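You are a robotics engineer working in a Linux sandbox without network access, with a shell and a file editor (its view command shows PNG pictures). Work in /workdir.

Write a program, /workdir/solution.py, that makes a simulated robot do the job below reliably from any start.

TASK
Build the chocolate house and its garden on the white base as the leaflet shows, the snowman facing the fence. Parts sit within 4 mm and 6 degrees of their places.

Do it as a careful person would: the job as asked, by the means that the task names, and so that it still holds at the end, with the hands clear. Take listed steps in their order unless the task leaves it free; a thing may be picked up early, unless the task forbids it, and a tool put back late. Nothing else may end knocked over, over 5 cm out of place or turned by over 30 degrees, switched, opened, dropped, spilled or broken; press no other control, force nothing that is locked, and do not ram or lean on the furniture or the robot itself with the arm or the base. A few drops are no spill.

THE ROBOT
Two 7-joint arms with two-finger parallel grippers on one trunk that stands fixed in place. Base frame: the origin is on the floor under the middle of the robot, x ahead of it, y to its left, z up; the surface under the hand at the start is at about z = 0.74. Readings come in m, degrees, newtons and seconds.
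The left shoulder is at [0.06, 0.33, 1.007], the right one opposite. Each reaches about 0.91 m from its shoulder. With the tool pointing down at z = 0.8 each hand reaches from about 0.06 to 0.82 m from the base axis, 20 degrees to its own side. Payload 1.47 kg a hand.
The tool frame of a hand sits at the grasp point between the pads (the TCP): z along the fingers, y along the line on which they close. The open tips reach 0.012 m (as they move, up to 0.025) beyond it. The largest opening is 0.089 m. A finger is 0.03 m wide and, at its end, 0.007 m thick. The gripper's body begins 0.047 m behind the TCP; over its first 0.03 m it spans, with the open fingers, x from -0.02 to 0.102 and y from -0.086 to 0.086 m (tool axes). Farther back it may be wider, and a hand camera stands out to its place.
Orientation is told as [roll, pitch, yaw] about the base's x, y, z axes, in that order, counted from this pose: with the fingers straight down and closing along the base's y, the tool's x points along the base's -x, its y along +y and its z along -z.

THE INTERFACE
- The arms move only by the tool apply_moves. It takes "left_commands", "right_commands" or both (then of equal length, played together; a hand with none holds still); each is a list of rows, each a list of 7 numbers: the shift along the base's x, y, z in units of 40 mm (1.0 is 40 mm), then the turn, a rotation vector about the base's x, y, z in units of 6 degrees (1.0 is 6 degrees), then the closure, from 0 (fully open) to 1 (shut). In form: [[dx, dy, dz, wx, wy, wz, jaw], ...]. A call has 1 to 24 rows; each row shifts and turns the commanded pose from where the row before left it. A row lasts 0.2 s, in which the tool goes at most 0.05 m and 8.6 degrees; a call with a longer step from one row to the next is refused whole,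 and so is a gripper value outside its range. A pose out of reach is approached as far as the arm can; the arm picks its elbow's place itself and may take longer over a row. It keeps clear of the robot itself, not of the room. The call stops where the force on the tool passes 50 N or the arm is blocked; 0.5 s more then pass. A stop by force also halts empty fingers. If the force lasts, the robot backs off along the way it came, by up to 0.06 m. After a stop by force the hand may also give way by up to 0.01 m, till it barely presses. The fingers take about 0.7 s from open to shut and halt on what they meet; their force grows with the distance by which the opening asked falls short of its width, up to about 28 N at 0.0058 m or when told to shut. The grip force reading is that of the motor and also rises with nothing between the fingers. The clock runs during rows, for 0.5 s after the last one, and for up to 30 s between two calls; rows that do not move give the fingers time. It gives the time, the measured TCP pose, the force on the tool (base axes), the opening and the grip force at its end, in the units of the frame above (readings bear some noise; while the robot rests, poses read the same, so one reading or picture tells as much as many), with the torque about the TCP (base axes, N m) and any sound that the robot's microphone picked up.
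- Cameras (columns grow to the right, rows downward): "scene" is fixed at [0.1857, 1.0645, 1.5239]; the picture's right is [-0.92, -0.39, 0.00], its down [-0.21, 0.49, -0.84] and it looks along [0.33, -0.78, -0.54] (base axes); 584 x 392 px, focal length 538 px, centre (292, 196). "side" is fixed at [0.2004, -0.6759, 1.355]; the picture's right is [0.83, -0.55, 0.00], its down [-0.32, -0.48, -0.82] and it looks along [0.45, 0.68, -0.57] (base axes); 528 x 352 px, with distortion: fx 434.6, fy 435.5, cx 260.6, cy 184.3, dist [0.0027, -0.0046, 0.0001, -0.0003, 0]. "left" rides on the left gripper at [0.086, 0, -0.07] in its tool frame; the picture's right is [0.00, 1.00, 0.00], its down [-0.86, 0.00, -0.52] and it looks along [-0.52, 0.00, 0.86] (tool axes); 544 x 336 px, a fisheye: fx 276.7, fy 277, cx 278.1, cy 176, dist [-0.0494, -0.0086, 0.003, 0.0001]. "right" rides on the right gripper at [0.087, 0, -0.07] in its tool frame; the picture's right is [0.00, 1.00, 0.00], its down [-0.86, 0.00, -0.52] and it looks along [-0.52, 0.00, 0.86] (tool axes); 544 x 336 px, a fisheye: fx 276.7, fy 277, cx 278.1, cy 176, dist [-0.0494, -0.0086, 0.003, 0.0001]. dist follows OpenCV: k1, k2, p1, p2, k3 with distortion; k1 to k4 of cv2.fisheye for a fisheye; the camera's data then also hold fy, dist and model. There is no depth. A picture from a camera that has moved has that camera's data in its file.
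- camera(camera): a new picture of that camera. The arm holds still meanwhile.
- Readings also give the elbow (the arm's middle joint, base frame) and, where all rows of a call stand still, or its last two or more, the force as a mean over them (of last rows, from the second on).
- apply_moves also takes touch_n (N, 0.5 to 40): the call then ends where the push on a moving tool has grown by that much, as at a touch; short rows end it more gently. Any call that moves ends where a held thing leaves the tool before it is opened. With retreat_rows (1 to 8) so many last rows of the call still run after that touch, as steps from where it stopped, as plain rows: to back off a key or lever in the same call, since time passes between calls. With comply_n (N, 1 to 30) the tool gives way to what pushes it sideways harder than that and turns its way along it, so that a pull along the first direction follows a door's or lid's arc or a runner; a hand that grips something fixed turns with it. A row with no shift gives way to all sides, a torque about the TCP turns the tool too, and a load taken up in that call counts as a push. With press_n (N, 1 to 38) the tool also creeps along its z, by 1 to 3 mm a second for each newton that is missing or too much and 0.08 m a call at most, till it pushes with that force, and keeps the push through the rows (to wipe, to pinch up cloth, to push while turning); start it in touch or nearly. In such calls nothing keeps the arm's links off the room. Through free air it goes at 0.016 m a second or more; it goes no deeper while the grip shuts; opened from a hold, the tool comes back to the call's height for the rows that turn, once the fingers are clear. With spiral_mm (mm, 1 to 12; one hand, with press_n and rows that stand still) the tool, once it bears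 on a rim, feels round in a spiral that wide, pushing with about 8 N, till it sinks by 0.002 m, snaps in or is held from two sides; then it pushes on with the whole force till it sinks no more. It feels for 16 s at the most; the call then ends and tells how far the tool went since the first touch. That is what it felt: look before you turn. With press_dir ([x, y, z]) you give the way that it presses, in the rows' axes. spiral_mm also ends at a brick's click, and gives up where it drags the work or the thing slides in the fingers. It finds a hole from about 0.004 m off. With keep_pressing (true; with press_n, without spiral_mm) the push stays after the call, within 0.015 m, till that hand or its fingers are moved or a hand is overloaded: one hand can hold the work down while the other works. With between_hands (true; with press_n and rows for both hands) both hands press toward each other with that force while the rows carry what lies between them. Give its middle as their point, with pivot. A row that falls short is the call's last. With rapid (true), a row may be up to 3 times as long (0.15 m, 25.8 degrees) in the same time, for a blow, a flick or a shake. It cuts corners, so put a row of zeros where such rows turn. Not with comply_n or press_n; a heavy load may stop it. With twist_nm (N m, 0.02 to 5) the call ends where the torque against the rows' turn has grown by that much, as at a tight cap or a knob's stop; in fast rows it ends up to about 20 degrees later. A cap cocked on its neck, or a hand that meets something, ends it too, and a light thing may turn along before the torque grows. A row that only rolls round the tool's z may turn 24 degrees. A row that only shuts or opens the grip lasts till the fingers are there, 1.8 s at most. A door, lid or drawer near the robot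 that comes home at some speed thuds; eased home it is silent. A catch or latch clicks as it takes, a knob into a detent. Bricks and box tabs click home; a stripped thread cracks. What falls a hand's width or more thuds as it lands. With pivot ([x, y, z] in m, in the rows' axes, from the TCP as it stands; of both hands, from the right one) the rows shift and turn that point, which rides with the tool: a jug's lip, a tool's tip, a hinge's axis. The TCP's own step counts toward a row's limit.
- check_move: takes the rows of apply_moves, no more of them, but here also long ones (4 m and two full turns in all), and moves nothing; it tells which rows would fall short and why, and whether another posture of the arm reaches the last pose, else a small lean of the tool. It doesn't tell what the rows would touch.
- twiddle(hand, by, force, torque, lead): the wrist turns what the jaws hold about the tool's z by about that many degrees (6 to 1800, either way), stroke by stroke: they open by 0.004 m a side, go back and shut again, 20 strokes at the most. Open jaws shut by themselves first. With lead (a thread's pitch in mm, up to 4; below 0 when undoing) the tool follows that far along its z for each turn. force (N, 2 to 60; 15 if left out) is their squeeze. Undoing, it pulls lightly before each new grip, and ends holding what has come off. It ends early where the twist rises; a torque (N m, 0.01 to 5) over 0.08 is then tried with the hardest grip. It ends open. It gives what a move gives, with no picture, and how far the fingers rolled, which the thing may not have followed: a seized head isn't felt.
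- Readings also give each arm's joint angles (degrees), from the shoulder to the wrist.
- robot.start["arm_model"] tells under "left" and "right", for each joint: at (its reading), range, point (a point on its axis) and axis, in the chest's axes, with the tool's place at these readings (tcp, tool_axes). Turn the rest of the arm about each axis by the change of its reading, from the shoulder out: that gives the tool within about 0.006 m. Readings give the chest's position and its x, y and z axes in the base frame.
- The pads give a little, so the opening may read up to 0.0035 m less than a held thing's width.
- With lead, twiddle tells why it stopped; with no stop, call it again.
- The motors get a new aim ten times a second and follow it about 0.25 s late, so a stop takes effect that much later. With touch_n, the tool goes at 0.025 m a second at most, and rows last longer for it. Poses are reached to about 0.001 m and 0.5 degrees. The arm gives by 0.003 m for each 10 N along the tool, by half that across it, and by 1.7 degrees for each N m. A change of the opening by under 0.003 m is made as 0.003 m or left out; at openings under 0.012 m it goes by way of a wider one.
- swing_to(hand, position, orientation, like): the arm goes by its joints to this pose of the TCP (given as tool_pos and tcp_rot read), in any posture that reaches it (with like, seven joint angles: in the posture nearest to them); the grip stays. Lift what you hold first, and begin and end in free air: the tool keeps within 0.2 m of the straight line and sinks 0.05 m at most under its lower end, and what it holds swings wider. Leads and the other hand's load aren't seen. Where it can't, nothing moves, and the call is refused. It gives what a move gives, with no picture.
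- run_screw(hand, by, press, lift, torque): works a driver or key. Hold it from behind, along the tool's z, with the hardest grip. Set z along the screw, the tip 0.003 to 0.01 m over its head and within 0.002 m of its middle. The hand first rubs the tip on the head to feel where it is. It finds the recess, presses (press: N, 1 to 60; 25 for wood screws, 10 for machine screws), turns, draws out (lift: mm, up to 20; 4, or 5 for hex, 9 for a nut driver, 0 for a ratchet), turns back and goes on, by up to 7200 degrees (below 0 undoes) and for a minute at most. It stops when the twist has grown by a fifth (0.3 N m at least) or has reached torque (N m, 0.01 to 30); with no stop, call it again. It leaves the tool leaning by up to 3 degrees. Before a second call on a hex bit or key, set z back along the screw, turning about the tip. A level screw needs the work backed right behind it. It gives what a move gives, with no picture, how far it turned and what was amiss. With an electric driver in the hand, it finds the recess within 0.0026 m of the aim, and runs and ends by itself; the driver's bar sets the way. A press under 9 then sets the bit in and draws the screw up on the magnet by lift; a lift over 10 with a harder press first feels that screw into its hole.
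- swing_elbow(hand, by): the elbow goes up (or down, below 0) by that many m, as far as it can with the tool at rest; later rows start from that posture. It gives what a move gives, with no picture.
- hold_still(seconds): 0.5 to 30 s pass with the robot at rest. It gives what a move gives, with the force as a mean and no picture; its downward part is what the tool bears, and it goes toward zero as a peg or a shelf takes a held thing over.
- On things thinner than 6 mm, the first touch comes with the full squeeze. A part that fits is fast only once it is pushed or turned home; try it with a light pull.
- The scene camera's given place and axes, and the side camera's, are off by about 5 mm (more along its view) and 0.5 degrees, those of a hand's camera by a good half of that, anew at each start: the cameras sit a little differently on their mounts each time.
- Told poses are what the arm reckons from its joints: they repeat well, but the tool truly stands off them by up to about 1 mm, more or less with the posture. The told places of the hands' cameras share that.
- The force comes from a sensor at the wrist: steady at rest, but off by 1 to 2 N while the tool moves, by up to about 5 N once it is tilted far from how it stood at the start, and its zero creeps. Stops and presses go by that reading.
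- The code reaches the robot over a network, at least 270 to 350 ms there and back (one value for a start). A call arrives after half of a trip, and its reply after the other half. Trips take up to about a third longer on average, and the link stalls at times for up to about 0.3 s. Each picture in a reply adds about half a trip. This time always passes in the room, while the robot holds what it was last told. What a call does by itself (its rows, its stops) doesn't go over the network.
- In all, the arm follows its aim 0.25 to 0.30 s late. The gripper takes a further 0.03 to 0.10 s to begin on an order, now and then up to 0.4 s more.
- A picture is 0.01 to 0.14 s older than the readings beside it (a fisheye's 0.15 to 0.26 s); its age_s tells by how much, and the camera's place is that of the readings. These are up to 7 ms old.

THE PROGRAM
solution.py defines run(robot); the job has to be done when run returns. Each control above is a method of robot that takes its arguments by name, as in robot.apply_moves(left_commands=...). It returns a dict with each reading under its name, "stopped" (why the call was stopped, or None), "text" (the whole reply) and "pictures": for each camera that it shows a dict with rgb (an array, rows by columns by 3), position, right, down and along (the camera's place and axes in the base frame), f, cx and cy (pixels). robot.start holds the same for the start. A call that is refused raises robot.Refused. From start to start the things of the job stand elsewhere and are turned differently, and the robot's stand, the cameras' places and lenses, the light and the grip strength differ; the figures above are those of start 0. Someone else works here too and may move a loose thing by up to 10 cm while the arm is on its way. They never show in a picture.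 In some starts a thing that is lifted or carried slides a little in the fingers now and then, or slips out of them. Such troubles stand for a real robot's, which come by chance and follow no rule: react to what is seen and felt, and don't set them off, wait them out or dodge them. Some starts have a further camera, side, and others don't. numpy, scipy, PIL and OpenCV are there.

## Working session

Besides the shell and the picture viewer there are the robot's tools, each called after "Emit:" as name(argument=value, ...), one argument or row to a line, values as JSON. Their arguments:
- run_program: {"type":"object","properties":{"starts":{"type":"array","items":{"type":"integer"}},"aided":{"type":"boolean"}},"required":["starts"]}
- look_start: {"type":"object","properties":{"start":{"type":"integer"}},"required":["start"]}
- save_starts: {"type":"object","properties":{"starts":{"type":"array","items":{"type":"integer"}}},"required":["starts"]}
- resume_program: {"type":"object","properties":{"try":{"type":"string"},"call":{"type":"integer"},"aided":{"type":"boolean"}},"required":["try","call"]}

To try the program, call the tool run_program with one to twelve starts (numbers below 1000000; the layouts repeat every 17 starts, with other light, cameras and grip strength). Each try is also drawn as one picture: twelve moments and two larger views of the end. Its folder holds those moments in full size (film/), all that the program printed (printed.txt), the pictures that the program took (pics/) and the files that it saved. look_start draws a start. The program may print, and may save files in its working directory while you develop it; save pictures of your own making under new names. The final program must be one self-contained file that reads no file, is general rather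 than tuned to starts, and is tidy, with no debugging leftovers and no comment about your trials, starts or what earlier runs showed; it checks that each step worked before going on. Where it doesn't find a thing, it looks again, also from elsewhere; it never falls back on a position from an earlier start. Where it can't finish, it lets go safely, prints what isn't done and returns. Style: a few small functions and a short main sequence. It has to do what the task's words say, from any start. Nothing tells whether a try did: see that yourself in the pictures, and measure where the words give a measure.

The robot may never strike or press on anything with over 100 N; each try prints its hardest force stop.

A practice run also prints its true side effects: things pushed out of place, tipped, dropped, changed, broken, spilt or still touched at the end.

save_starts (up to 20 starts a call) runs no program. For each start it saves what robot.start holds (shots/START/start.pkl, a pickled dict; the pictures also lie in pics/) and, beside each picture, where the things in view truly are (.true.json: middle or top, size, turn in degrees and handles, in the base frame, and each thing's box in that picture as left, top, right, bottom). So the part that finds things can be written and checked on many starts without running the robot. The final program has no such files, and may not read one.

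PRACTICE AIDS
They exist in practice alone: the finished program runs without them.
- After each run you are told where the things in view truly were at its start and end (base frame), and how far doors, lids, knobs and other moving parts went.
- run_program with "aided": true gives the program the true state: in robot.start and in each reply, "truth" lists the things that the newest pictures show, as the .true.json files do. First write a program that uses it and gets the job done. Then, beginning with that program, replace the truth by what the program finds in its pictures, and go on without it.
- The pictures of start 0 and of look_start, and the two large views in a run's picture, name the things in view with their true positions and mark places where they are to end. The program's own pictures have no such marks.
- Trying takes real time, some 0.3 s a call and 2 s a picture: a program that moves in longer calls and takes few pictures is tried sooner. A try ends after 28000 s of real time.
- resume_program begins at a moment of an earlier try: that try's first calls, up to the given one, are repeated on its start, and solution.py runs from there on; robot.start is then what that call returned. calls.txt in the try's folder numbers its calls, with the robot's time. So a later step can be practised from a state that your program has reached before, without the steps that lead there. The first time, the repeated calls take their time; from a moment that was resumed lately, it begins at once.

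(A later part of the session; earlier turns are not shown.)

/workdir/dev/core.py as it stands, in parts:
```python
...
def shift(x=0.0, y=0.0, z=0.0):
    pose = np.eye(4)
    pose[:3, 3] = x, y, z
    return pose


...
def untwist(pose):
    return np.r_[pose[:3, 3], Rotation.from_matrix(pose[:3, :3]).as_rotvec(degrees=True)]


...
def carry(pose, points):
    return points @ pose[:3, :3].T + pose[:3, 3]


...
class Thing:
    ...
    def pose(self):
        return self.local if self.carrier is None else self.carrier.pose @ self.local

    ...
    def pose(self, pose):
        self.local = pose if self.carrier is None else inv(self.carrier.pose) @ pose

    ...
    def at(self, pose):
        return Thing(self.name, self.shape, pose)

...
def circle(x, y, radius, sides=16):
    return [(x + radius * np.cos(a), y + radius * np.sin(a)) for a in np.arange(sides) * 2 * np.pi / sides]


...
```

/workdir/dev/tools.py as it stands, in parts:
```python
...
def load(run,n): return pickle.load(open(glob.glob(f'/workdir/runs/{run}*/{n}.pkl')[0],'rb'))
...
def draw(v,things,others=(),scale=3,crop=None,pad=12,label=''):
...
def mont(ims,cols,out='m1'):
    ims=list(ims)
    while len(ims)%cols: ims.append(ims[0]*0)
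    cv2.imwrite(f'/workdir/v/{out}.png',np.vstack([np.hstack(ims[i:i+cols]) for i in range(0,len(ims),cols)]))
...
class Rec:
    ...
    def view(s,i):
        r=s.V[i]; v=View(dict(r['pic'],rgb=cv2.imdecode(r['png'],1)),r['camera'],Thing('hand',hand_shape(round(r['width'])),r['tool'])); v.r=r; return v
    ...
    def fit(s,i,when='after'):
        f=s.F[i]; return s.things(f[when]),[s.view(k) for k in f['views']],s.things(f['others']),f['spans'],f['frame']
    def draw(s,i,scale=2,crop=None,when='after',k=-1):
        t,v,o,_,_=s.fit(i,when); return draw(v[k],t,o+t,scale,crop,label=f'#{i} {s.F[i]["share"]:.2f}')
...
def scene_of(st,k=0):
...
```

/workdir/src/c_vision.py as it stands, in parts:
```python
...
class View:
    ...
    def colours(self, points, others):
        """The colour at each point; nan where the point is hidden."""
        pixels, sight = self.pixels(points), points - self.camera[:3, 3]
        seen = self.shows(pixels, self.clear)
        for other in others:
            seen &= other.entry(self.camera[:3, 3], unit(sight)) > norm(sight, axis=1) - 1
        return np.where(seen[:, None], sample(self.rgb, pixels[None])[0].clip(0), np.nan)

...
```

```bash
cd /workdir; L(){ awk -v a=$2 -v b=$3 '$1>=a && $1<=b' runs/017_start$1/log.txt | sed "s/{'hand.*}//; s/the commanded pose.*//" | cut -c1-${4:-120}; }; echo ==16; L 16 615 646; echo ==12; L 12 258 300 | grep -v call;  L 12 403 470 | grep -v "call\|fit#"; L 12 1110 1125; L 12 1185 1215 | grep -v call
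```

```text
==16
615   grips True 23.7 mm 28.1 N
619    fit#206 roof 1 v [75] share 0.35 [0.   0.   0.15 0.   0.   0.  ]
619    fit#207 pads 1 v [75] share 0.38 [-0.   -0.12  0.    0.02 -0.   -0.  ]
619   truth-held [  0.3   0.3 -14.2] tilt 0 dyaw -0.6 w 23.7 sq 28.2
619 plan roof left cost 0.89 hold 0 final held 0.1s
628    fit#208 roof 1 v [76] share 0.35 [ 0.  0. -0. -0.  0.  0.]
628    fit#209 pads 1 v [76] share 0.33 [-0.   -0.1   0.   -0.01 -0.    0.05]
628   truth-held [ -0.   -0.7 -14.2] tilt 37 dyaw -0.1 w 23.7 sq 27.6
628    fit#210 base 1 v [76] share 0.84 [-0.53  0.12  0.    0.    0.    0.09]
628    fit#211 base 1 v [76] share 0.86 [ 0.34 -0.3  -0.47  0.    0.   -0.01]
632    fit#212 roof 1 v [77] share 0.29 [-0.    0.    0.27  0.   -0.   -0.  ]
632    fit#213 pads 1 v [77] share 0.31 [ 0.   -0.07  0.   -0.01  0.    0.03]
632   truth-held [  0.2  -0.5 -15.1] tilt 37 dyaw -0.1 w 23.7 sq 27.5
632    fit#214 base 1 v [77] share 0.93 [0.4  0.05 0.   0.   0.   0.02]
632    fit#215 base 1 v [77] share 0.92 [-0.15  0.1   0.19  0.    0.   -0.02]
635 aimed [-5.8  -0.05 20.34 -0.27  0.18 -0.01]
637    call 285 apply_moves {'touch_n': 7} stopped in row 9 (left hand): TOUCH
637 lowered False [-6.21 -0.29 10.   -0.27 -0.22 -0.01] [0.6 0.4 0.4]
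639    fit#216 roof 1 v [78] share 0.34 [ 0.   -0.    3.23  0.   -0.   -0.  ]
639    fit#217 pads 1 v [78] share 0.34 [ 0.   -0.01  0.    0.   -0.   -0.  ]
639   truth-held [  0.8   0.2 -13.7] tilt 36 dyaw 0.3 w 23.7 sq 28.5
639    fit#218 base 1 v [78] share 0.92 [-0.16  0.2   0.    0.    0.   -0.04]
639    fit#219 base 1 v [78] share 0.91 [ 0.09 -0.04 -0.11  0.    0.    0.01]
642 aimed [-6.11 -0.48 20.5  -0.18 -0.07 -0.15]
645    call 289 apply_moves {'touch_n': 7} stopped in row 10 (left hand): TOUCH
645 lowered False [-5.91 -0.75 10.   -0.38 -0.27 -0.15] [0.7 0.2 0.2]
646    fit#220 roof 1 v [79] share 0.34 [ 0.   -0.    3.45 -0.    0.    0.  ]
646    fit#221 pads 1 v [79] share 0.32 [-0.   -0.01 -0.    0.01 -0.   -0.01]
646   truth-held [  0.8  -0.1 -14.4] tilt 35 dyaw -0.2 w 23.7 sq 28.5
646    fit#222 base 1 v [79] share 0.91 [-0.05 -0.27  0.    0.    0.    0.04]
646    fit#223 base 1 v [79] share 0.91 [-0.12  0.05  0.14  0.    0.   -0.03]
==12
258   grips True 6.8 mm 25.3 N
262    fit#94 pads 1 v [31] share 0.40 [-0.   -0.16  0.   -0.04  0.    0.01]
262   truth-held [  0.4   0.  -13.6] tilt 0 dyaw 0.2 w 6.8 sq 24.5
262 plan gable left cost 0.15 hold 0 final held 0.1s
269    fit#95 pads 1 v [32] share 0.43 [ 0.    0.07  0.   -0.09 -0.    0.02]
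269   truth-held [  0.4   0.1 -13.7] tilt 0 dyaw -0.3 w 6.8 sq 25.0
269    fit#96 base 1 v [32] share 0.89 [-0.02  0.17  0.    0.    0.   -0.09]
269    fit#97 base 1 v [32] share 0.89 [-0.1  -0.03 -0.34  0.    0.    0.  ]
275    fit#98 pads 1 v [33] share 0.51 [-0.    0.61  0.    0.04  0.    0.04]
275   truth-held [  0.5  -0.  -13.7] tilt 0 dyaw -0.3 w 6.8 sq 25.3
275    fit#99 base 1 v [33] share 0.94 [ 0.28 -0.21  0.    0.    0.    0.05]
275    fit#100 base 1 v [33] share 0.96 [ 0.17  0.09  0.47  0.    0.   -0.02]
278 aimed [ 0.16 -0.3  20.12 -0.27 -0.01  0.06]
280 lowered False [ 0.47 -0.59 10.   -0.17 -0.    0.06] [-0.2 -0.4  0.3]
282    fit#101 pads 1 v [34] share 0.49 [ 0.    0.    0.    0.06 -0.   -0.05]
282   truth-held [-0.3  0.5 -9.9] tilt 0 dyaw -0.3 w 6.8 sq 25.0
282    fit#102 base 1 v [34] share 0.95 [-0.4   0.03  0.    0.    0.   -0.05]
282    fit#103 base 1 v [34] share 0.96 [-0.14 -0.06 -0.42  0.    0.    0.01]
285 aimed [-0.02  0.18 19.9  -0.12  0.08  0.15]
288 lowered False [ 0.69 -0.41  9.6  -0.12 -0.02  0.15] [-0.1  0.   0.8]
290    fit#104 pads 1 v [35] share 0.52 [ 0.    0.09  0.    0.05 -0.   -0.03]
290   truth-held [-0.1  0.7 -9.6] tilt 0 dyaw -0.4 w 6.8 sq 24.6
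290    fit#105 base 1 v [35] share 0.96 [-0.11  0.03  0.    0.    0.   -0.03]
290    fit#106 base 1 v [35] share 0.96 [-0.01 -0.   -0.02  0.    0.    0.  ]
292 aimed [ 0.32 -0.33 20.01 -0.1  -0.16  0.02]
296 lowered False [ 0.75 -0.71  9.81 -0.1  -0.06  0.02] [-0.3  0.1  1.2]
297    fit#107 pads 1 v [36] share 0.60 [ 0.   -0.2   0.    0.04 -0.   -0.08]
297   truth-held [-0.1  0.7 -8.9] tilt 0 dyaw -0.2 w 6.8 sq 25.1
297    fit#108 base 1 v [36] share 0.96 [-0.07 -0.14  0.    0.    0.    0.01]
297    fit#109 base 1 v [36] share 0.96 [ 0.03  0.01  0.09  0.    0.   -0.  ]
300 aimed [ 0.38 -0.03 20.47 -0.08  0.07 -0.26]
403 TROUBLE in set_in the gable would not go in
403 plan gable left cost 3.35 hold 0 rest table held 1.6s
411   truth-held [-0.5  0.1 -6.8] tilt 1 dyaw 0.2 w 6.8 sq 24.7
417   truth-held [-0.3  0.2 -6.9] tilt 0 dyaw -0.4 w 6.8 sq 25.2
420 aimed [-0.38 -0.83 19.75  0.11  0.21  0.05]
423 lowered True [ 0.75 -0.85  7.55  0.01 -0.39  0.15] [-0.2 -0.1  0.4]
423 set [ 0.75 -0.85  7.55  0.01 -0.39  0.15]
426 placed [-0.83 -0.81  0.    0.    0.   -0.14] truth [0.8 0.8 0.2] tilt 0 dyaw 0.1
426 plan gable left cost 0.34 hold 1 final  0.1s
442 approach True truth [ 0.2  0.  -0.3] tilt 0 dyaw 1.0
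448   grips True 6.8 mm 24.4 N
452   truth-held [0.2 0.2 0.1] tilt 0 dyaw 0.0 w 6.8 sq 24.8
452 plan gable left cost 0.30 hold 1 final held 0.1s
459   truth-held [-0.   0.2  0.2] tilt 0 dyaw 0.5 w 6.8 sq 25.2
465   truth-held [ 0.2  0.3 -0. ] tilt 0 dyaw -0.3 w 6.8 sq 24.8
468 aimed [-0.05  0.11 20.04  0.14 -0.19 -0.06]
1117    fit#336 tray 3 v [132] share 0.74 [0.12 0.26 0.   0.   0.   0.34]
1117    fit#337 tray 3 v [132] share 0.74 [-0.01  0.   -0.03  0.    0.   -0.  ]
1117    fit#338 candy stick 1 v [132] share 0.62 [ 0.1  -0.06  0.    0.    0.   -0.  ]
1125    fit#339 tray 3 v [133] share 0.70 [ 0.21  0.24  0.    0.    0.   -0.19]
1125    fit#340 tray 3 v [133] share 0.70 [-0.01 -0.02 -0.09  0.    0.   -0.  ]
1125    fit#341 candy stick 1 v [133] share 0.33 [0.07 0.34 0.   0.   0.   0.  ]
1125 TROUBLE in approach the candy stick is not where it was
1125 look round [ 431.71 -209.9   775.98]
1186    fit#346 tray 3 v [137, 138, 139] share 0.80 [-0.27 -0.12  0.    0.    0.    0.07]
1186    fit#347 tray 3 v [137, 138, 139] share 0.81 [ 0.05 -0.06  0.62  0.    0.   -0.02]
1186    fit#348 candy stick 1 v [137, 138, 139] share 0.59 [ 0.01 -0.14  0.    0.    0.   -0.  ]
1186 plan candy stick left cost 0.19 hold 1 final  0.8s
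1202    fit#349 tray 3 v [140] share 0.79 [-0.87  0.93  0.    0.    0.    0.08]
1202    fit#350 tray 3 v [140] share 0.79 [-0.08  0.01 -0.05  0.    0.    0.01]
1202    fit#351 candy stick 1 v [140] share 0.58 [ 0.03  0.03  0.    0.    0.   -0.  ]
1210    fit#352 tray 3 v [141] share 0.75 [ 0.83  0.08  0.    0.    0.   -0.09]
1210    fit#353 tray 3 v [141] share 0.74 [-0.13 -0.04 -0.49  0.    0.   -0.01]
1210    fit#354 candy stick 1 v [141] share 0.64 [-0.19  0.25  0.    0.    0.    0.  ]
1210    fit#355 tray 3 v [141, 140] share 0.74 [-0.55 -0.    0.    0.    0.    0.02]
1210    fit#356 tray 3 v [141, 140] share 0.75 [-0.03  0.03  0.37  0.    0.    0.02]
1210    fit#357 candy stick 1 v [141, 140] share 0.48 [-0.03  0.13  0.    0.    0.    0.  ]
1210 approach True truth [ 0.5 -0.4 -0.2] tilt 0 dyaw 0.0
```

```bash
cd /workdir; cat > dev/t_slide.py <<'E'
from tools import *
TN={'gable':'gable wall','side wall':'side wall','door':'door slab','tree':'fir tree','fence':'fence panel','roof':'roof slab','candy stick':'candy stick',"snowman's body":'snowman body','wafer':'wafer roll'}
def terr(t,truth):
    ts=[x for x in truth or [] if x['name']==TN.get(t.name)]
    if not ts: return None
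    x=min(ts,key=lambda x:norm(np.array(x['centre'])*1e3-t.middle)); return (np.array(x['centre'])*1e3-t.middle)@t.pose[:3,:3]
def cases(runs):
    for r in runs:
        R=Rec(r)
        for i,f in enumerate(R.F):
            if 'find' not in f and len(f['views'])==1 and tuple(f['spans'])==(0,.5,0,.2,0,.2):
                t,v,o,_,fr=R.fit(i); e=terr(t[0],v[0].r['truth'])
                if e is not None and norm(e)<30: yield r,i,t[0],v[0],o,e,fr
if __name__=='__main__':
  res=collections.defaultdict(list)
  for r,i,t,v,o,e,fr in cases(['017_start%d'%s for s in (5,6,10,12,14,15,16)]):
    true=t.pose@shift(0,0,e[2]); row=[]
    for sl in (0,7,14):
        x=t.at(true@shift(0,0,sl-7)); s=fit(x,[v],o,(0,0,12,0,0,0)); row+=[untwist(inv(true)@x.pose)[2]]
    res[t.name].append(row+[s])
    if norm(e)>2.8: print(r[9:],i,t.name,'t%d'%v.r['t'],e.round(1),end=' | ')
  print()
  for k,a in res.items():
    a=np.array(a); print(k,len(a),'median',np.median(a[:,:3],0),'bad>1.5:',(abs(a[:,:3])>1.5).mean(0),'bad>3',(abs(a[:,:3])>3).mean(0),'share min %.2f med %.2f'%(a[:,3].min(),np.median(a[:,3])))
E
dev/py dev/t_slide.py
```

```text
5 156 roof t469 [ 0.8  0.2 -2.9] | 5 158 roof t479 [ 0.4  1.8 -3.2] | 5 160 roof t486 [ 0.8  1.9 -3.3] | 6 109 side wall t318 [ 0.2 -0.  -5.1] | 6 112 side wall t325 [ 0.6 -0.  -4.7] | 10 116 side wall t378 [-0.5 -0.6 -3.3] | 10 130 side wall t425 [ 0.   0.7 -6.6] | 10 133 side wall t431 [-0.8  0.8 -6.4] | 10 167 roof t544 [ 0.6  2.  -2.1] | 10 352 fence t1188 [ 0.2 -0.6 -4.9] | 10 355 fence t1194 [ 0.6 -0.5 -5.2] | 10 358 fence t1197 [ 0.6 -0.4 -5.1] | 12 94 gable t261 [  0.4   0.  -13.6] | 12 95 gable t268 [  0.4   0.1 -13.7] | 12 98 gable t275 [  0.5  -0.  -13.7] | 12 101 gable t282 [-0.3  0.5 -9.9] | 12 104 gable t289 [-0.1  0.7 -9.6] | 12 107 gable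 t297 [-0.1  0.7 -8.9] | 12 110 gable t322 [ 0.1  0.1 -9.2] | 12 113 gable t325 [-0.5  0.2 -8.8] | 12 116 gable t349 [-0.2  0.3 -8.1] | 12 119 gable t375 [-0.5  0.2 -8.1] | 12 122 gable t378 [ 0.1  0.9 -7.7] | 12 125 gable t411 [-0.5  0.1 -6.8] | 12 126 gable t417 [-0.3  0.2 -6.9] | 12 168 side wall t560 [-0.3  0.7 -6.3] | 12 169 side wall t570 [-0.7 -0.3 -7.4] | 12 172 side wall t576 [-0.7  0.3 -6.9] | 12 185 door t616 [-0.5  0.1 -2.8] | 12 186 door t624 [-0.1 -0.6 -5.3] | 12 189 door t631 [ 0.3 -0.  -5.3] | 12 219 roof t747 [2.8 1.1 2.1] | 12 379 fence t1298 [-1.8 -0.5 -7.8] | 12 382 fence t1305 [-2.1 -0.9 -7.6] | 12 385 fence t1312 [-2.2 -1.  -7.9] | 12 388 fence t1319 [-1.9 -0.7 -8.4] | 16 124 gable t347 [-0.7  0.3  6.8] | 16 207 roof t618 [  0.3   0.3 -14.2] | 16 209 roof t628 [ -0.   -0.7 -14.2] | 16 213 roof t632 [  0.2  -0.5 -15.1] | 16 217 roof t639 [  0.8   0.2 -13.7] | 16 221 roof t646 [  0.8  -0.1 -14.4] | 16 225 roof t653 [  0.9  -0.  -13.3] | 16 229 roof t661 [  0.7  -0.5 -14. ] | 16 233 roof t663 [  1.   -0.5 -14.3] | 16 237 roof t670 [  0.9  -0.4 -14.9] | 16 241 roof t677 [  1.3  -0.1 -14.6] | 
gable 58 median [0.09 0.55 0.39] bad>1.5: [0.45 0.28 0.28] bad>3 [0.34 0.16 0.19] share min 0.36 med 0.74
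side wall 46 median [-0.16 -0.07 -0.01] bad>1.5: [0.15 0.15 0.2 ] bad>3 [0.04 0.   0.07] share min 0.40 med 0.80
door 21 median [-0.98  0.09 -0.22] bad>1.5: [0.52 0.14 0.19] bad>3 [0.24 0.   0.1 ] share min 0.35 med 0.65
roof 57 median [0.14 0.14 0.14] bad>1.5: [0.33 0.32 0.33] bad>3 [0.04 0.04 0.05] share min 0.43 med 0.74
wafer 18 median [-1.79 -1.15 -1.13] bad>1.5: [0.56 0.33 0.33] bad>3 [0.39 0.22 0.17] share min 0.52 med 0.73
tree 42 median [0.06 0.47 0.58] bad>1.5: [0.24 0.38 0.38] bad>3 [0.07 0.12 0.1 ] share min 0.55 med 0.71
snowman's body 24 median [0.29 0.48 0.72] bad>1.5: [0.25 0.12 0.12] bad>3 [0.17 0.04 0.  ] share min 0.38 med 0.66
candy stick 36 median [ 1.02 -0.15  7.62] bad>1.5: [0.78 0.28 0.97] bad>3 [0.69 0.11 0.86] share min 0.48 med 0.62
fence 42 median [0.42 0.65 0.79] bad>1.5: [0.33 0.31 0.29] bad>3 [0.19 0.17 0.17] share min 0.53 med 0.78
```

```bash
cd /workdir; L(){ awk -v a=$2 -v b=$3 '$1>=a && $1<=b' runs/017_start$1/log.txt | grep -v "fit#\|call\|aimed" | cut -c1-${4:-100}; }; echo ==12; L 12 1285 1350; echo ==10;  L 10 1100 1262; echo ==6; L 6 300 372; echo ==16;  L 16 890 960
```

```text
==12
1292   truth-held [-1.8 -1.4  0.8] tilt 1 dyaw -0.3 w 6.8 sq 25.0
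1298   truth-held [-1.8 -0.5 -7.8] tilt 3 dyaw -0.3 w 6.8 sq 25.0
1304 lowered False [ 0.46 -0.09 10.07  0.19 -0.22  0.07] [0.6 0.7 1.1]
1305   truth-held [-2.1 -0.9 -7.6] tilt 3 dyaw -0.2 w 6.8 sq 25.1
1310 lowered False [ 0.23 -0.34  9.57 -0.14 -0.07 -0.12] [0.3 0.9 0. ]
1312   truth-held [-2.2 -1.  -7.9] tilt 3 dyaw -0.0 w 6.8 sq 24.7
1318 lowered False [ 0.41 -0.56  9.49 -0.08 -0.07 -0.24] [0.8 1.1 0.8]
1320   truth-held [-1.9 -0.7 -8.4] tilt 3 dyaw -0.0 w 6.8 sq 24.9
1342 lowered True [-0.4  -0.66  6.41  0.4   1.93  0.17] [ 4.7 -4.1  8.9]
1342 set [-0.4  -0.66  6.41  0.4   1.93  0.17]
1346 placed [-0.22 -0.3   0.    0.    0.    1.17] truth [-2.5 -0.4  0.2] tilt 0 dyaw -1.3
1346 DONE fence
1346 plan fence right cost 0.74 hold 1 final  0.4s
==10
1103 approach True truth [ 1.1 -6.3 -0.8] tilt 0 dyaw -0.2
1110   grips True 6.8 mm 28.0 N
1114   truth-held [ 1.4  0.7 -0.5] tilt 1 dyaw -0.4 w 6.8 sq 27.7
1114 plan fence right cost 1.28 hold 2 final held 0.1s
1126   truth-held [-0.5  1.3 -0.4] tilt 0 dyaw -0.2 w 6.8 sq 27.7
1132   truth-held [-0.3  0.9 -0.9] tilt 0 dyaw 0.3 w 6.8 sq 27.5
1138 lowered False [-1.04 -0.54  8.72  0.12  0.04 -0.02] [ 0.6 -0.1 -0.2]
1140   truth-held [-0.8  0.7 -1. ] tilt 0 dyaw -0.4 w 6.8 sq 28.0
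1147 lowered True [-0.32 -0.05  0.39  0.06  0.13  0.07] [0.2 0.7 1.5]
1147 set [-0.32 -0.05  0.39  0.06  0.13  0.07]
1150 placed [ 2.65 -0.15  0.    0.    0.   -0.66] truth [-2.7  1.1  0.1] tilt 0 dyaw 0.2
1150 DONE fence
1150 plan fence right cost 0.43 hold 0 final  0.3s
1169 approach True truth [ 1.2 -6.2 -0.1] tilt 0 dyaw -0.9
1176   grips True 6.8 mm 27.4 N
1180   truth-held [ 1.2  0.4 -0.3] tilt 1 dyaw -0.1 w 6.8 sq 28.3
1180 plan fence right cost 0.43 hold 0 final held 0.1s
1188   truth-held [ 0.2 -0.6 -4.9] tilt 1 dyaw -0.5 w 6.8 sq 28.1
1195   truth-held [ 0.6 -0.5 -5.2] tilt 0 dyaw 0.0 w 6.8 sq 27.7
1197   truth-held [ 0.6 -0.4 -5.1] tilt 1 dyaw -0.5 w 6.8 sq 28.3
1202 lowered False [-0.25  0.51 10.    0.04  0.19  0.07] [0.  0.6 1. ]
1204   truth-held [ 0.4 -1.2 -0.4] tilt 0 dyaw -0.5 w 6.8 sq 27.7
1210 lowered False [ 0.49 -0.15  9.92 -0.04  0.18  0.04] [0.  0.6 1.2]
1212   truth-held [-0.4 -0.9 -0.3] tilt 0 dyaw -0.5 w 6.8 sq 28.2
1218 lowered False [ 0.31 -0.34 10.32  0.22 -0.12  0.27] [-0.2  0.1  1.1]
1220   truth-held [ 0.2 -0.7 -0.4] tilt 1 dyaw -0.6 w 6.8 sq 28.0
1232 lowered True [-0.31 -3.51 -0.05 -0.3   0.29 -0.06] [0.4 0.4 1. ]
1232 set [-0.31 -3.51 -0.05 -0.3   0.29 -0.06]
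1236 placed [ 1.77 -3.66  0.    0.    0.   -0.26] truth [-1.7 -1.  -0. ] tilt 0 dyaw -0.1
1236 plan fence left cost 0.29 hold 1 final  0.3s
1255 approach True truth [-1.1  0.6 -0.7] tilt 0 dyaw 0.2
1262   grips True 6.8 mm 27.8 N
==6
306   grips True 6.7 mm 20.6 N
310   truth-held [ 1.2 -0.3  0.8] tilt 0 dyaw 0.4 w 6.7 sq 20.6
310 plan side wall left cost 0.21 hold 0 final held 0.1s
318   truth-held [ 0.2 -0.  -5.1] tilt 0 dyaw -0.2 w 6.7 sq 21.3
325   truth-held [ 0.6 -0.  -4.7] tilt 0 dyaw 0.3 w 6.7 sq 20.9
330 lowered False [-0.2  -0.16 10.   -0.28  0.16 -0.08] [0.2 0.3 0.3]
332   truth-held [ 0.5  0.6 -0.2] tilt 0 dyaw -0.1 w 6.7 sq 21.0
337 lowered False [-0.22  0.03  9.88 -0.24  0.22 -0.07] [0.1 0.1 0.2]
339   truth-held [ 0.9  0.3 -0.6] tilt 0 dyaw -0.0 w 6.7 sq 20.9
345 lowered False [-0.36  0.21 10.33  0.37  0.12  0.38] [ 0.6 -0.1  0.6]
346   truth-held [ 1.  -0.6 -0.2] tilt 0 dyaw 0.4 w 6.7 sq 20.7
356 lowered True [ 0.29  0.18  1.35 -0.02 -0.32 -0.43] [-0.1 -0.2  1.1]
356 set [ 0.29  0.18  1.35 -0.02 -0.32 -0.43]
359 placed [ 1.04 -0.95  0.    0.    0.   -0.07] truth [0.2 0.9 0.4] tilt 0 dyaw -0.1
359 DONE side wall
359 plan side wall left cost 0.21 hold 0 final  0.2s
==16
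895   grips True 6.7 mm 27.6 N
899   truth-held [-0.9 -0.5  0.3] tilt 0 dyaw 0.3 w 6.7 sq 27.5
899 plan tree right cost 0.01 hold 0 final held 0.1s
906   truth-held [-0.9  0.5 -0.4] tilt 0 dyaw 0.2 w 6.7 sq 27.7
912   truth-held [-1.1  0.6  0.5] tilt 0 dyaw -0.2 w 6.7 sq 27.9
918 lowered False [-0.06  0.78  8.    0.19  0.05  0.01] [-0.7 -0.7  0. ]
920   truth-held [-1.2  1.  -0. ] tilt 0 dyaw 0.5 w 6.7 sq 27.7
926 lowered False [ 0.47 -0.09  8.14  0.15 -0.02  0.01] [ 0.3 -0.3  0.6]
927   truth-held [-1.   0.9 -0.1] tilt 0 dyaw 0.5 w 6.7 sq 27.8
933 lowered False [ 0.35  0.24  7.85 -0.24 -0.12  0.06] [-0.3 -0.2  0. ]
935   truth-held [-1.2  0.7 -0.2] tilt 0 dyaw 0.5 w 6.7 sq 27.8
946 lowered True [-1.93  0.45 -1.65  0.09  0.18 -0.06] [-0.2 -0.4  1.1]
946 set [-1.93  0.45 -1.65  0.09  0.18 -0.06]
949 placed [-2.82  0.63  0.    0.    0.    0.12] truth [-0.5  0.9 -1.4] tilt 0 dyaw -0.5
949 DONE tree
949 plan snowman's body left cost 1.48 hold 0 final  2.2s
```

```bash
cd /workdir; awk '$1>=1085 && $1<=1103' runs/017_start10/log.txt | grep "fit#" | cut -c1-110; awk '$1>=1030 && $1<=1047' runs/017_start6/log.txt | grep "fit#" | cut -c1-110; for s in 5 6 10 12 14 15 16; do grep "approach True truth \[" runs/017_start$s/log.txt | sed 's/.*truth \[//; s/\].*//' | awk '{m=0; for(i=1;i<=2;i++){a=$i<0?-$i:$i; if(a>m)m=a}; printf "%.1f ",m} END{print ""}'; done
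```

```text
1085    fit#321 candy stick 1 v [129] share 0.56 [ 0.59 -0.14  0.    0.    0.    0.  ]
1094    fit#322 tray 2 v [130] share 0.75 [0.02 6.14 0.   0.   0.   0.05]
1094    fit#323 tray 2 v [130] share 0.75 [-0.01  0.02  0.03  0.    0.   -0.  ]
1094    fit#324 fence 1 v [130] share 0.69 [-0.12 -0.    0.    0.    0.   -0.09]
1103    fit#325 tray 2 v [131] share 0.68 [ 2.07  0.62  0.    0.    0.   -0.35]
1103    fit#326 tray 2 v [131] share 0.68 [ 0.01  0.   -0.13  0.    0.   -0.  ]
1103    fit#327 fence 1 v [131] share 0.71 [ 0.13 -0.01  0.    0.    0.    0.11]
1103    fit#328 tray 2 v [131, 130] share 0.56 [-1.81  0.03  0.    0.    0.   -0.03]
1103    fit#329 tray 2 v [131, 130] share 0.65 [-0.7  -0.02  1.38  0.    0.    0.12]
1103    fit#330 fence 1 v [131, 130] share 0.62 [ 0.1  -0.01  0.    0.    0.    0.13]
1031    fit#335 fence 1 v [130] share 0.82 [ 1.68 -0.12  0.    0.    0.   -0.06]
1038    fit#336 tray 1 v [131] share 0.69 [-0.58  6.4   0.    0.    0.   -0.13]
1038    fit#337 tray 1 v [131] share 0.72 [-0.09  0.   -0.12  0.    0.   -0.01]
1038    fit#338 fence 1 v [131] share 0.69 [ 0.03 -0.03  0.    0.    0.   -0.01]
1047    fit#339 tray 1 v [132] share 0.55 [-1.08 -1.2   0.    0.    0.    1.83]
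1047    fit#340 tray 1 v [132] share 0.55 [-0.09 -0.04 -0.14  0.    0.    0.05]
1047    fit#341 fence 1 v [132] share 0.55 [-0.02  0.    0.    0.    0.    0.02]
1047    fit#342 tray 1 v [132, 131] share 0.56 [ 1.1   0.38  0.    0.    0.   -1.03]
1047    fit#343 tray 1 v [132, 131] share 0.58 [ 0.31  0.1   0.11  0.    0.   -0.09]
1047    fit#344 fence 1 v [132, 131] share 0.61 [ 0.13  0.01  0.    0.    0.   -0.09]
0.4 0.2 0.6 0.2 0.7 0.6 1.2 0.5 0.6 1.5 1.4 0.1 1.8 1.5 1.1 1.1 
0.6 0.7 1.0 0.7 0.2 0.7 0.3 1.5 1.0 0.8 2.0 1.7 1.7 1.5 4.2 
0.5 0.4 0.1 0.4 0.8 0.5 0.7 0.8 0.7 0.7 0.7 0.6 1.2 6.3 6.2 1.1 
0.4 0.7 0.2 0.5 0.8 0.3 0.6 0.6 0.6 0.8 1.1 0.4 0.7 0.5 5.1 0.9 
1.4 0.8 0.7 0.0 0.2 0.6 0.9 0.8 0.7 0.6 0.6 0.2 0.4 6.9 6.9 
0.4 0.1 1.1 0.9 1.1 0.7 0.5 0.6 
0.6 0.6 0.7 0.6 0.5 0.2 0.6 0.3 0.6 1.0 1.1 0.8 0.2 1.1 1.0 
```

```bash
cd /workdir; cat > /tmp/a.py <<'E'
from tools import *
R=Rec('017_start10'); Q=Rec('017_start6')
ims=[R.draw(322,3,(700,460),'before'),R.draw(322,3,(700,460)),R.draw(326,3,(700,460)),Q.draw(336,3,(700,460))]
mont(ims,2)
E
dev/py /tmp/a.py
```

```text
(no output)
```

View /workdir/v/m1.png

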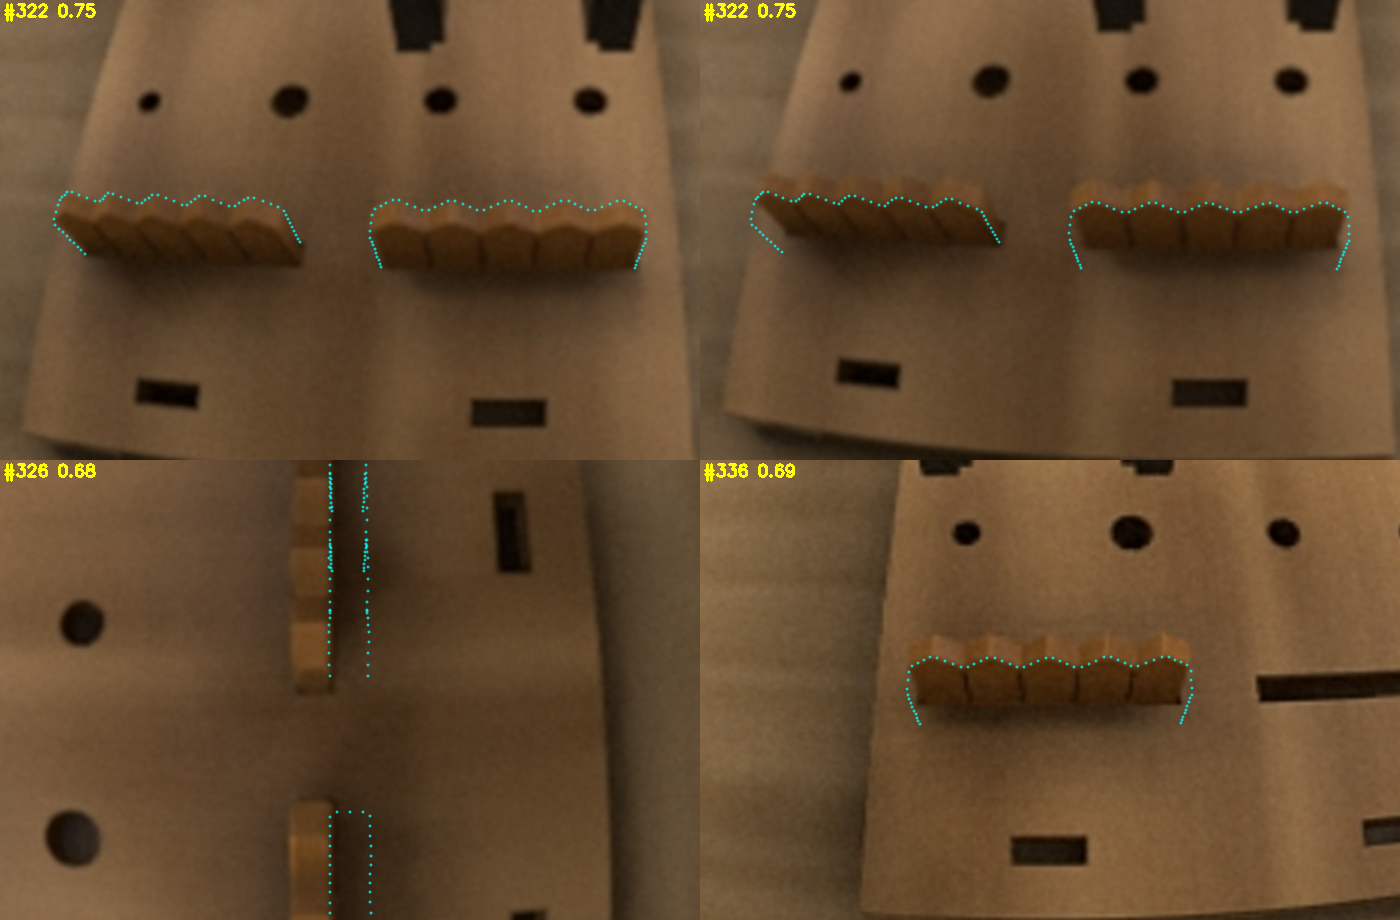

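```bash
cd /workdir; cat > /tmp/a.py <<'E'
from tools import *
ims=[]
for run,name,pick in (('017_start5','tray',-1),('017_start5','rack',-1)):
    R=Rec(run); st=R.d['states']; k=sorted(st); 
    lab=[c for c in k if st[c][0]==('fence' if name=='tray' else 'door')][pick]; s=scene_of(st[lab][1]); b=[t for t in s.things if t.name==name][0]
    vi=[i for i,v in enumerate(R.V) if v['call']>lab][0]; v=R.view(vi)
    fs=[f for f in R.F if 'find' not in f and f['views']==[vi]]; 
    b.pose=b.pose; fit(b,[v],s.things,(2,2,0,0,0,1),s.load(b))
    xs=np.arange(-120,120,1/3); im=np.array([np.nan_to_num(v.colours(carry(b.pose,np.c_[xs,0*xs-y,0*xs]),[])) for y in xs]).clip(0,255).astype(np.uint8)[...,::-1].copy()
    for g in range(-100,101,20):
        for h in range(-100,101,20): cv2.circle(im,(360+3*g,360-3*h),1,(0,255,255),-1)
    ims.append(im)
    g=im[...,1].astype(float); dark=(g<0.62*cv2.medianBlur(im[...,1],91))&(g>0)
    n,l,stt,c=cv2.connectedComponentsWithStats(dark.astype(np.uint8))
    for q in stt[1:]:
        if q[4]>150: print(name,'centre %.1f %.1f size %.1f %.1f'%((q[0]+q[2]/2-.5)/3-120,120-(q[1]+q[3]/2-.5)/3,q[2]/3,q[3]/3))
mont(ims,2)
E
dev/py /tmp/a.py
```

```text
tray centre 4.2 98.5 size 176.7 7.3
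tray centre -46.2 76.8 size 20.0 8.0
tray centre 47.7 76.7 size 19.0 7.7
tray centre -46.7 32.8 size 71.7 8.0
tray centre 18.7 30.0 size 17.0 13.0
tray centre 79.8 29.7 size 10.0 13.0
tray centre 22.2 -19.7 size 12.0 12.3
tray centre -72.0 -19.0 size 10.3 10.3
tray centre -26.0 -19.5 size 10.3 10.7
tray centre 72.2 -19.8 size 8.7 8.7
tray centre -41.0 -69.5 size 8.3 4.0
tray centre 40.0 -69.8 size 7.7 4.0
tray centre -41.0 -86.7 size 8.3 4.3
tray centre 40.0 -87.0 size 7.7 4.3
rack centre 117.8 89.5 size 4.0 14.7
rack centre 0.0 84.0 size 101.7 7.7
rack centre -0.2 41.8 size 102.0 7.3
rack centre -0.3 -0.3 size 81.7 7.7
rack centre -0.7 -42.3 size 82.3 7.7
rack centre -8.8 -84.0 size 13.3 8.3
rack centre 24.0 -83.8 size 19.0 8.0
```

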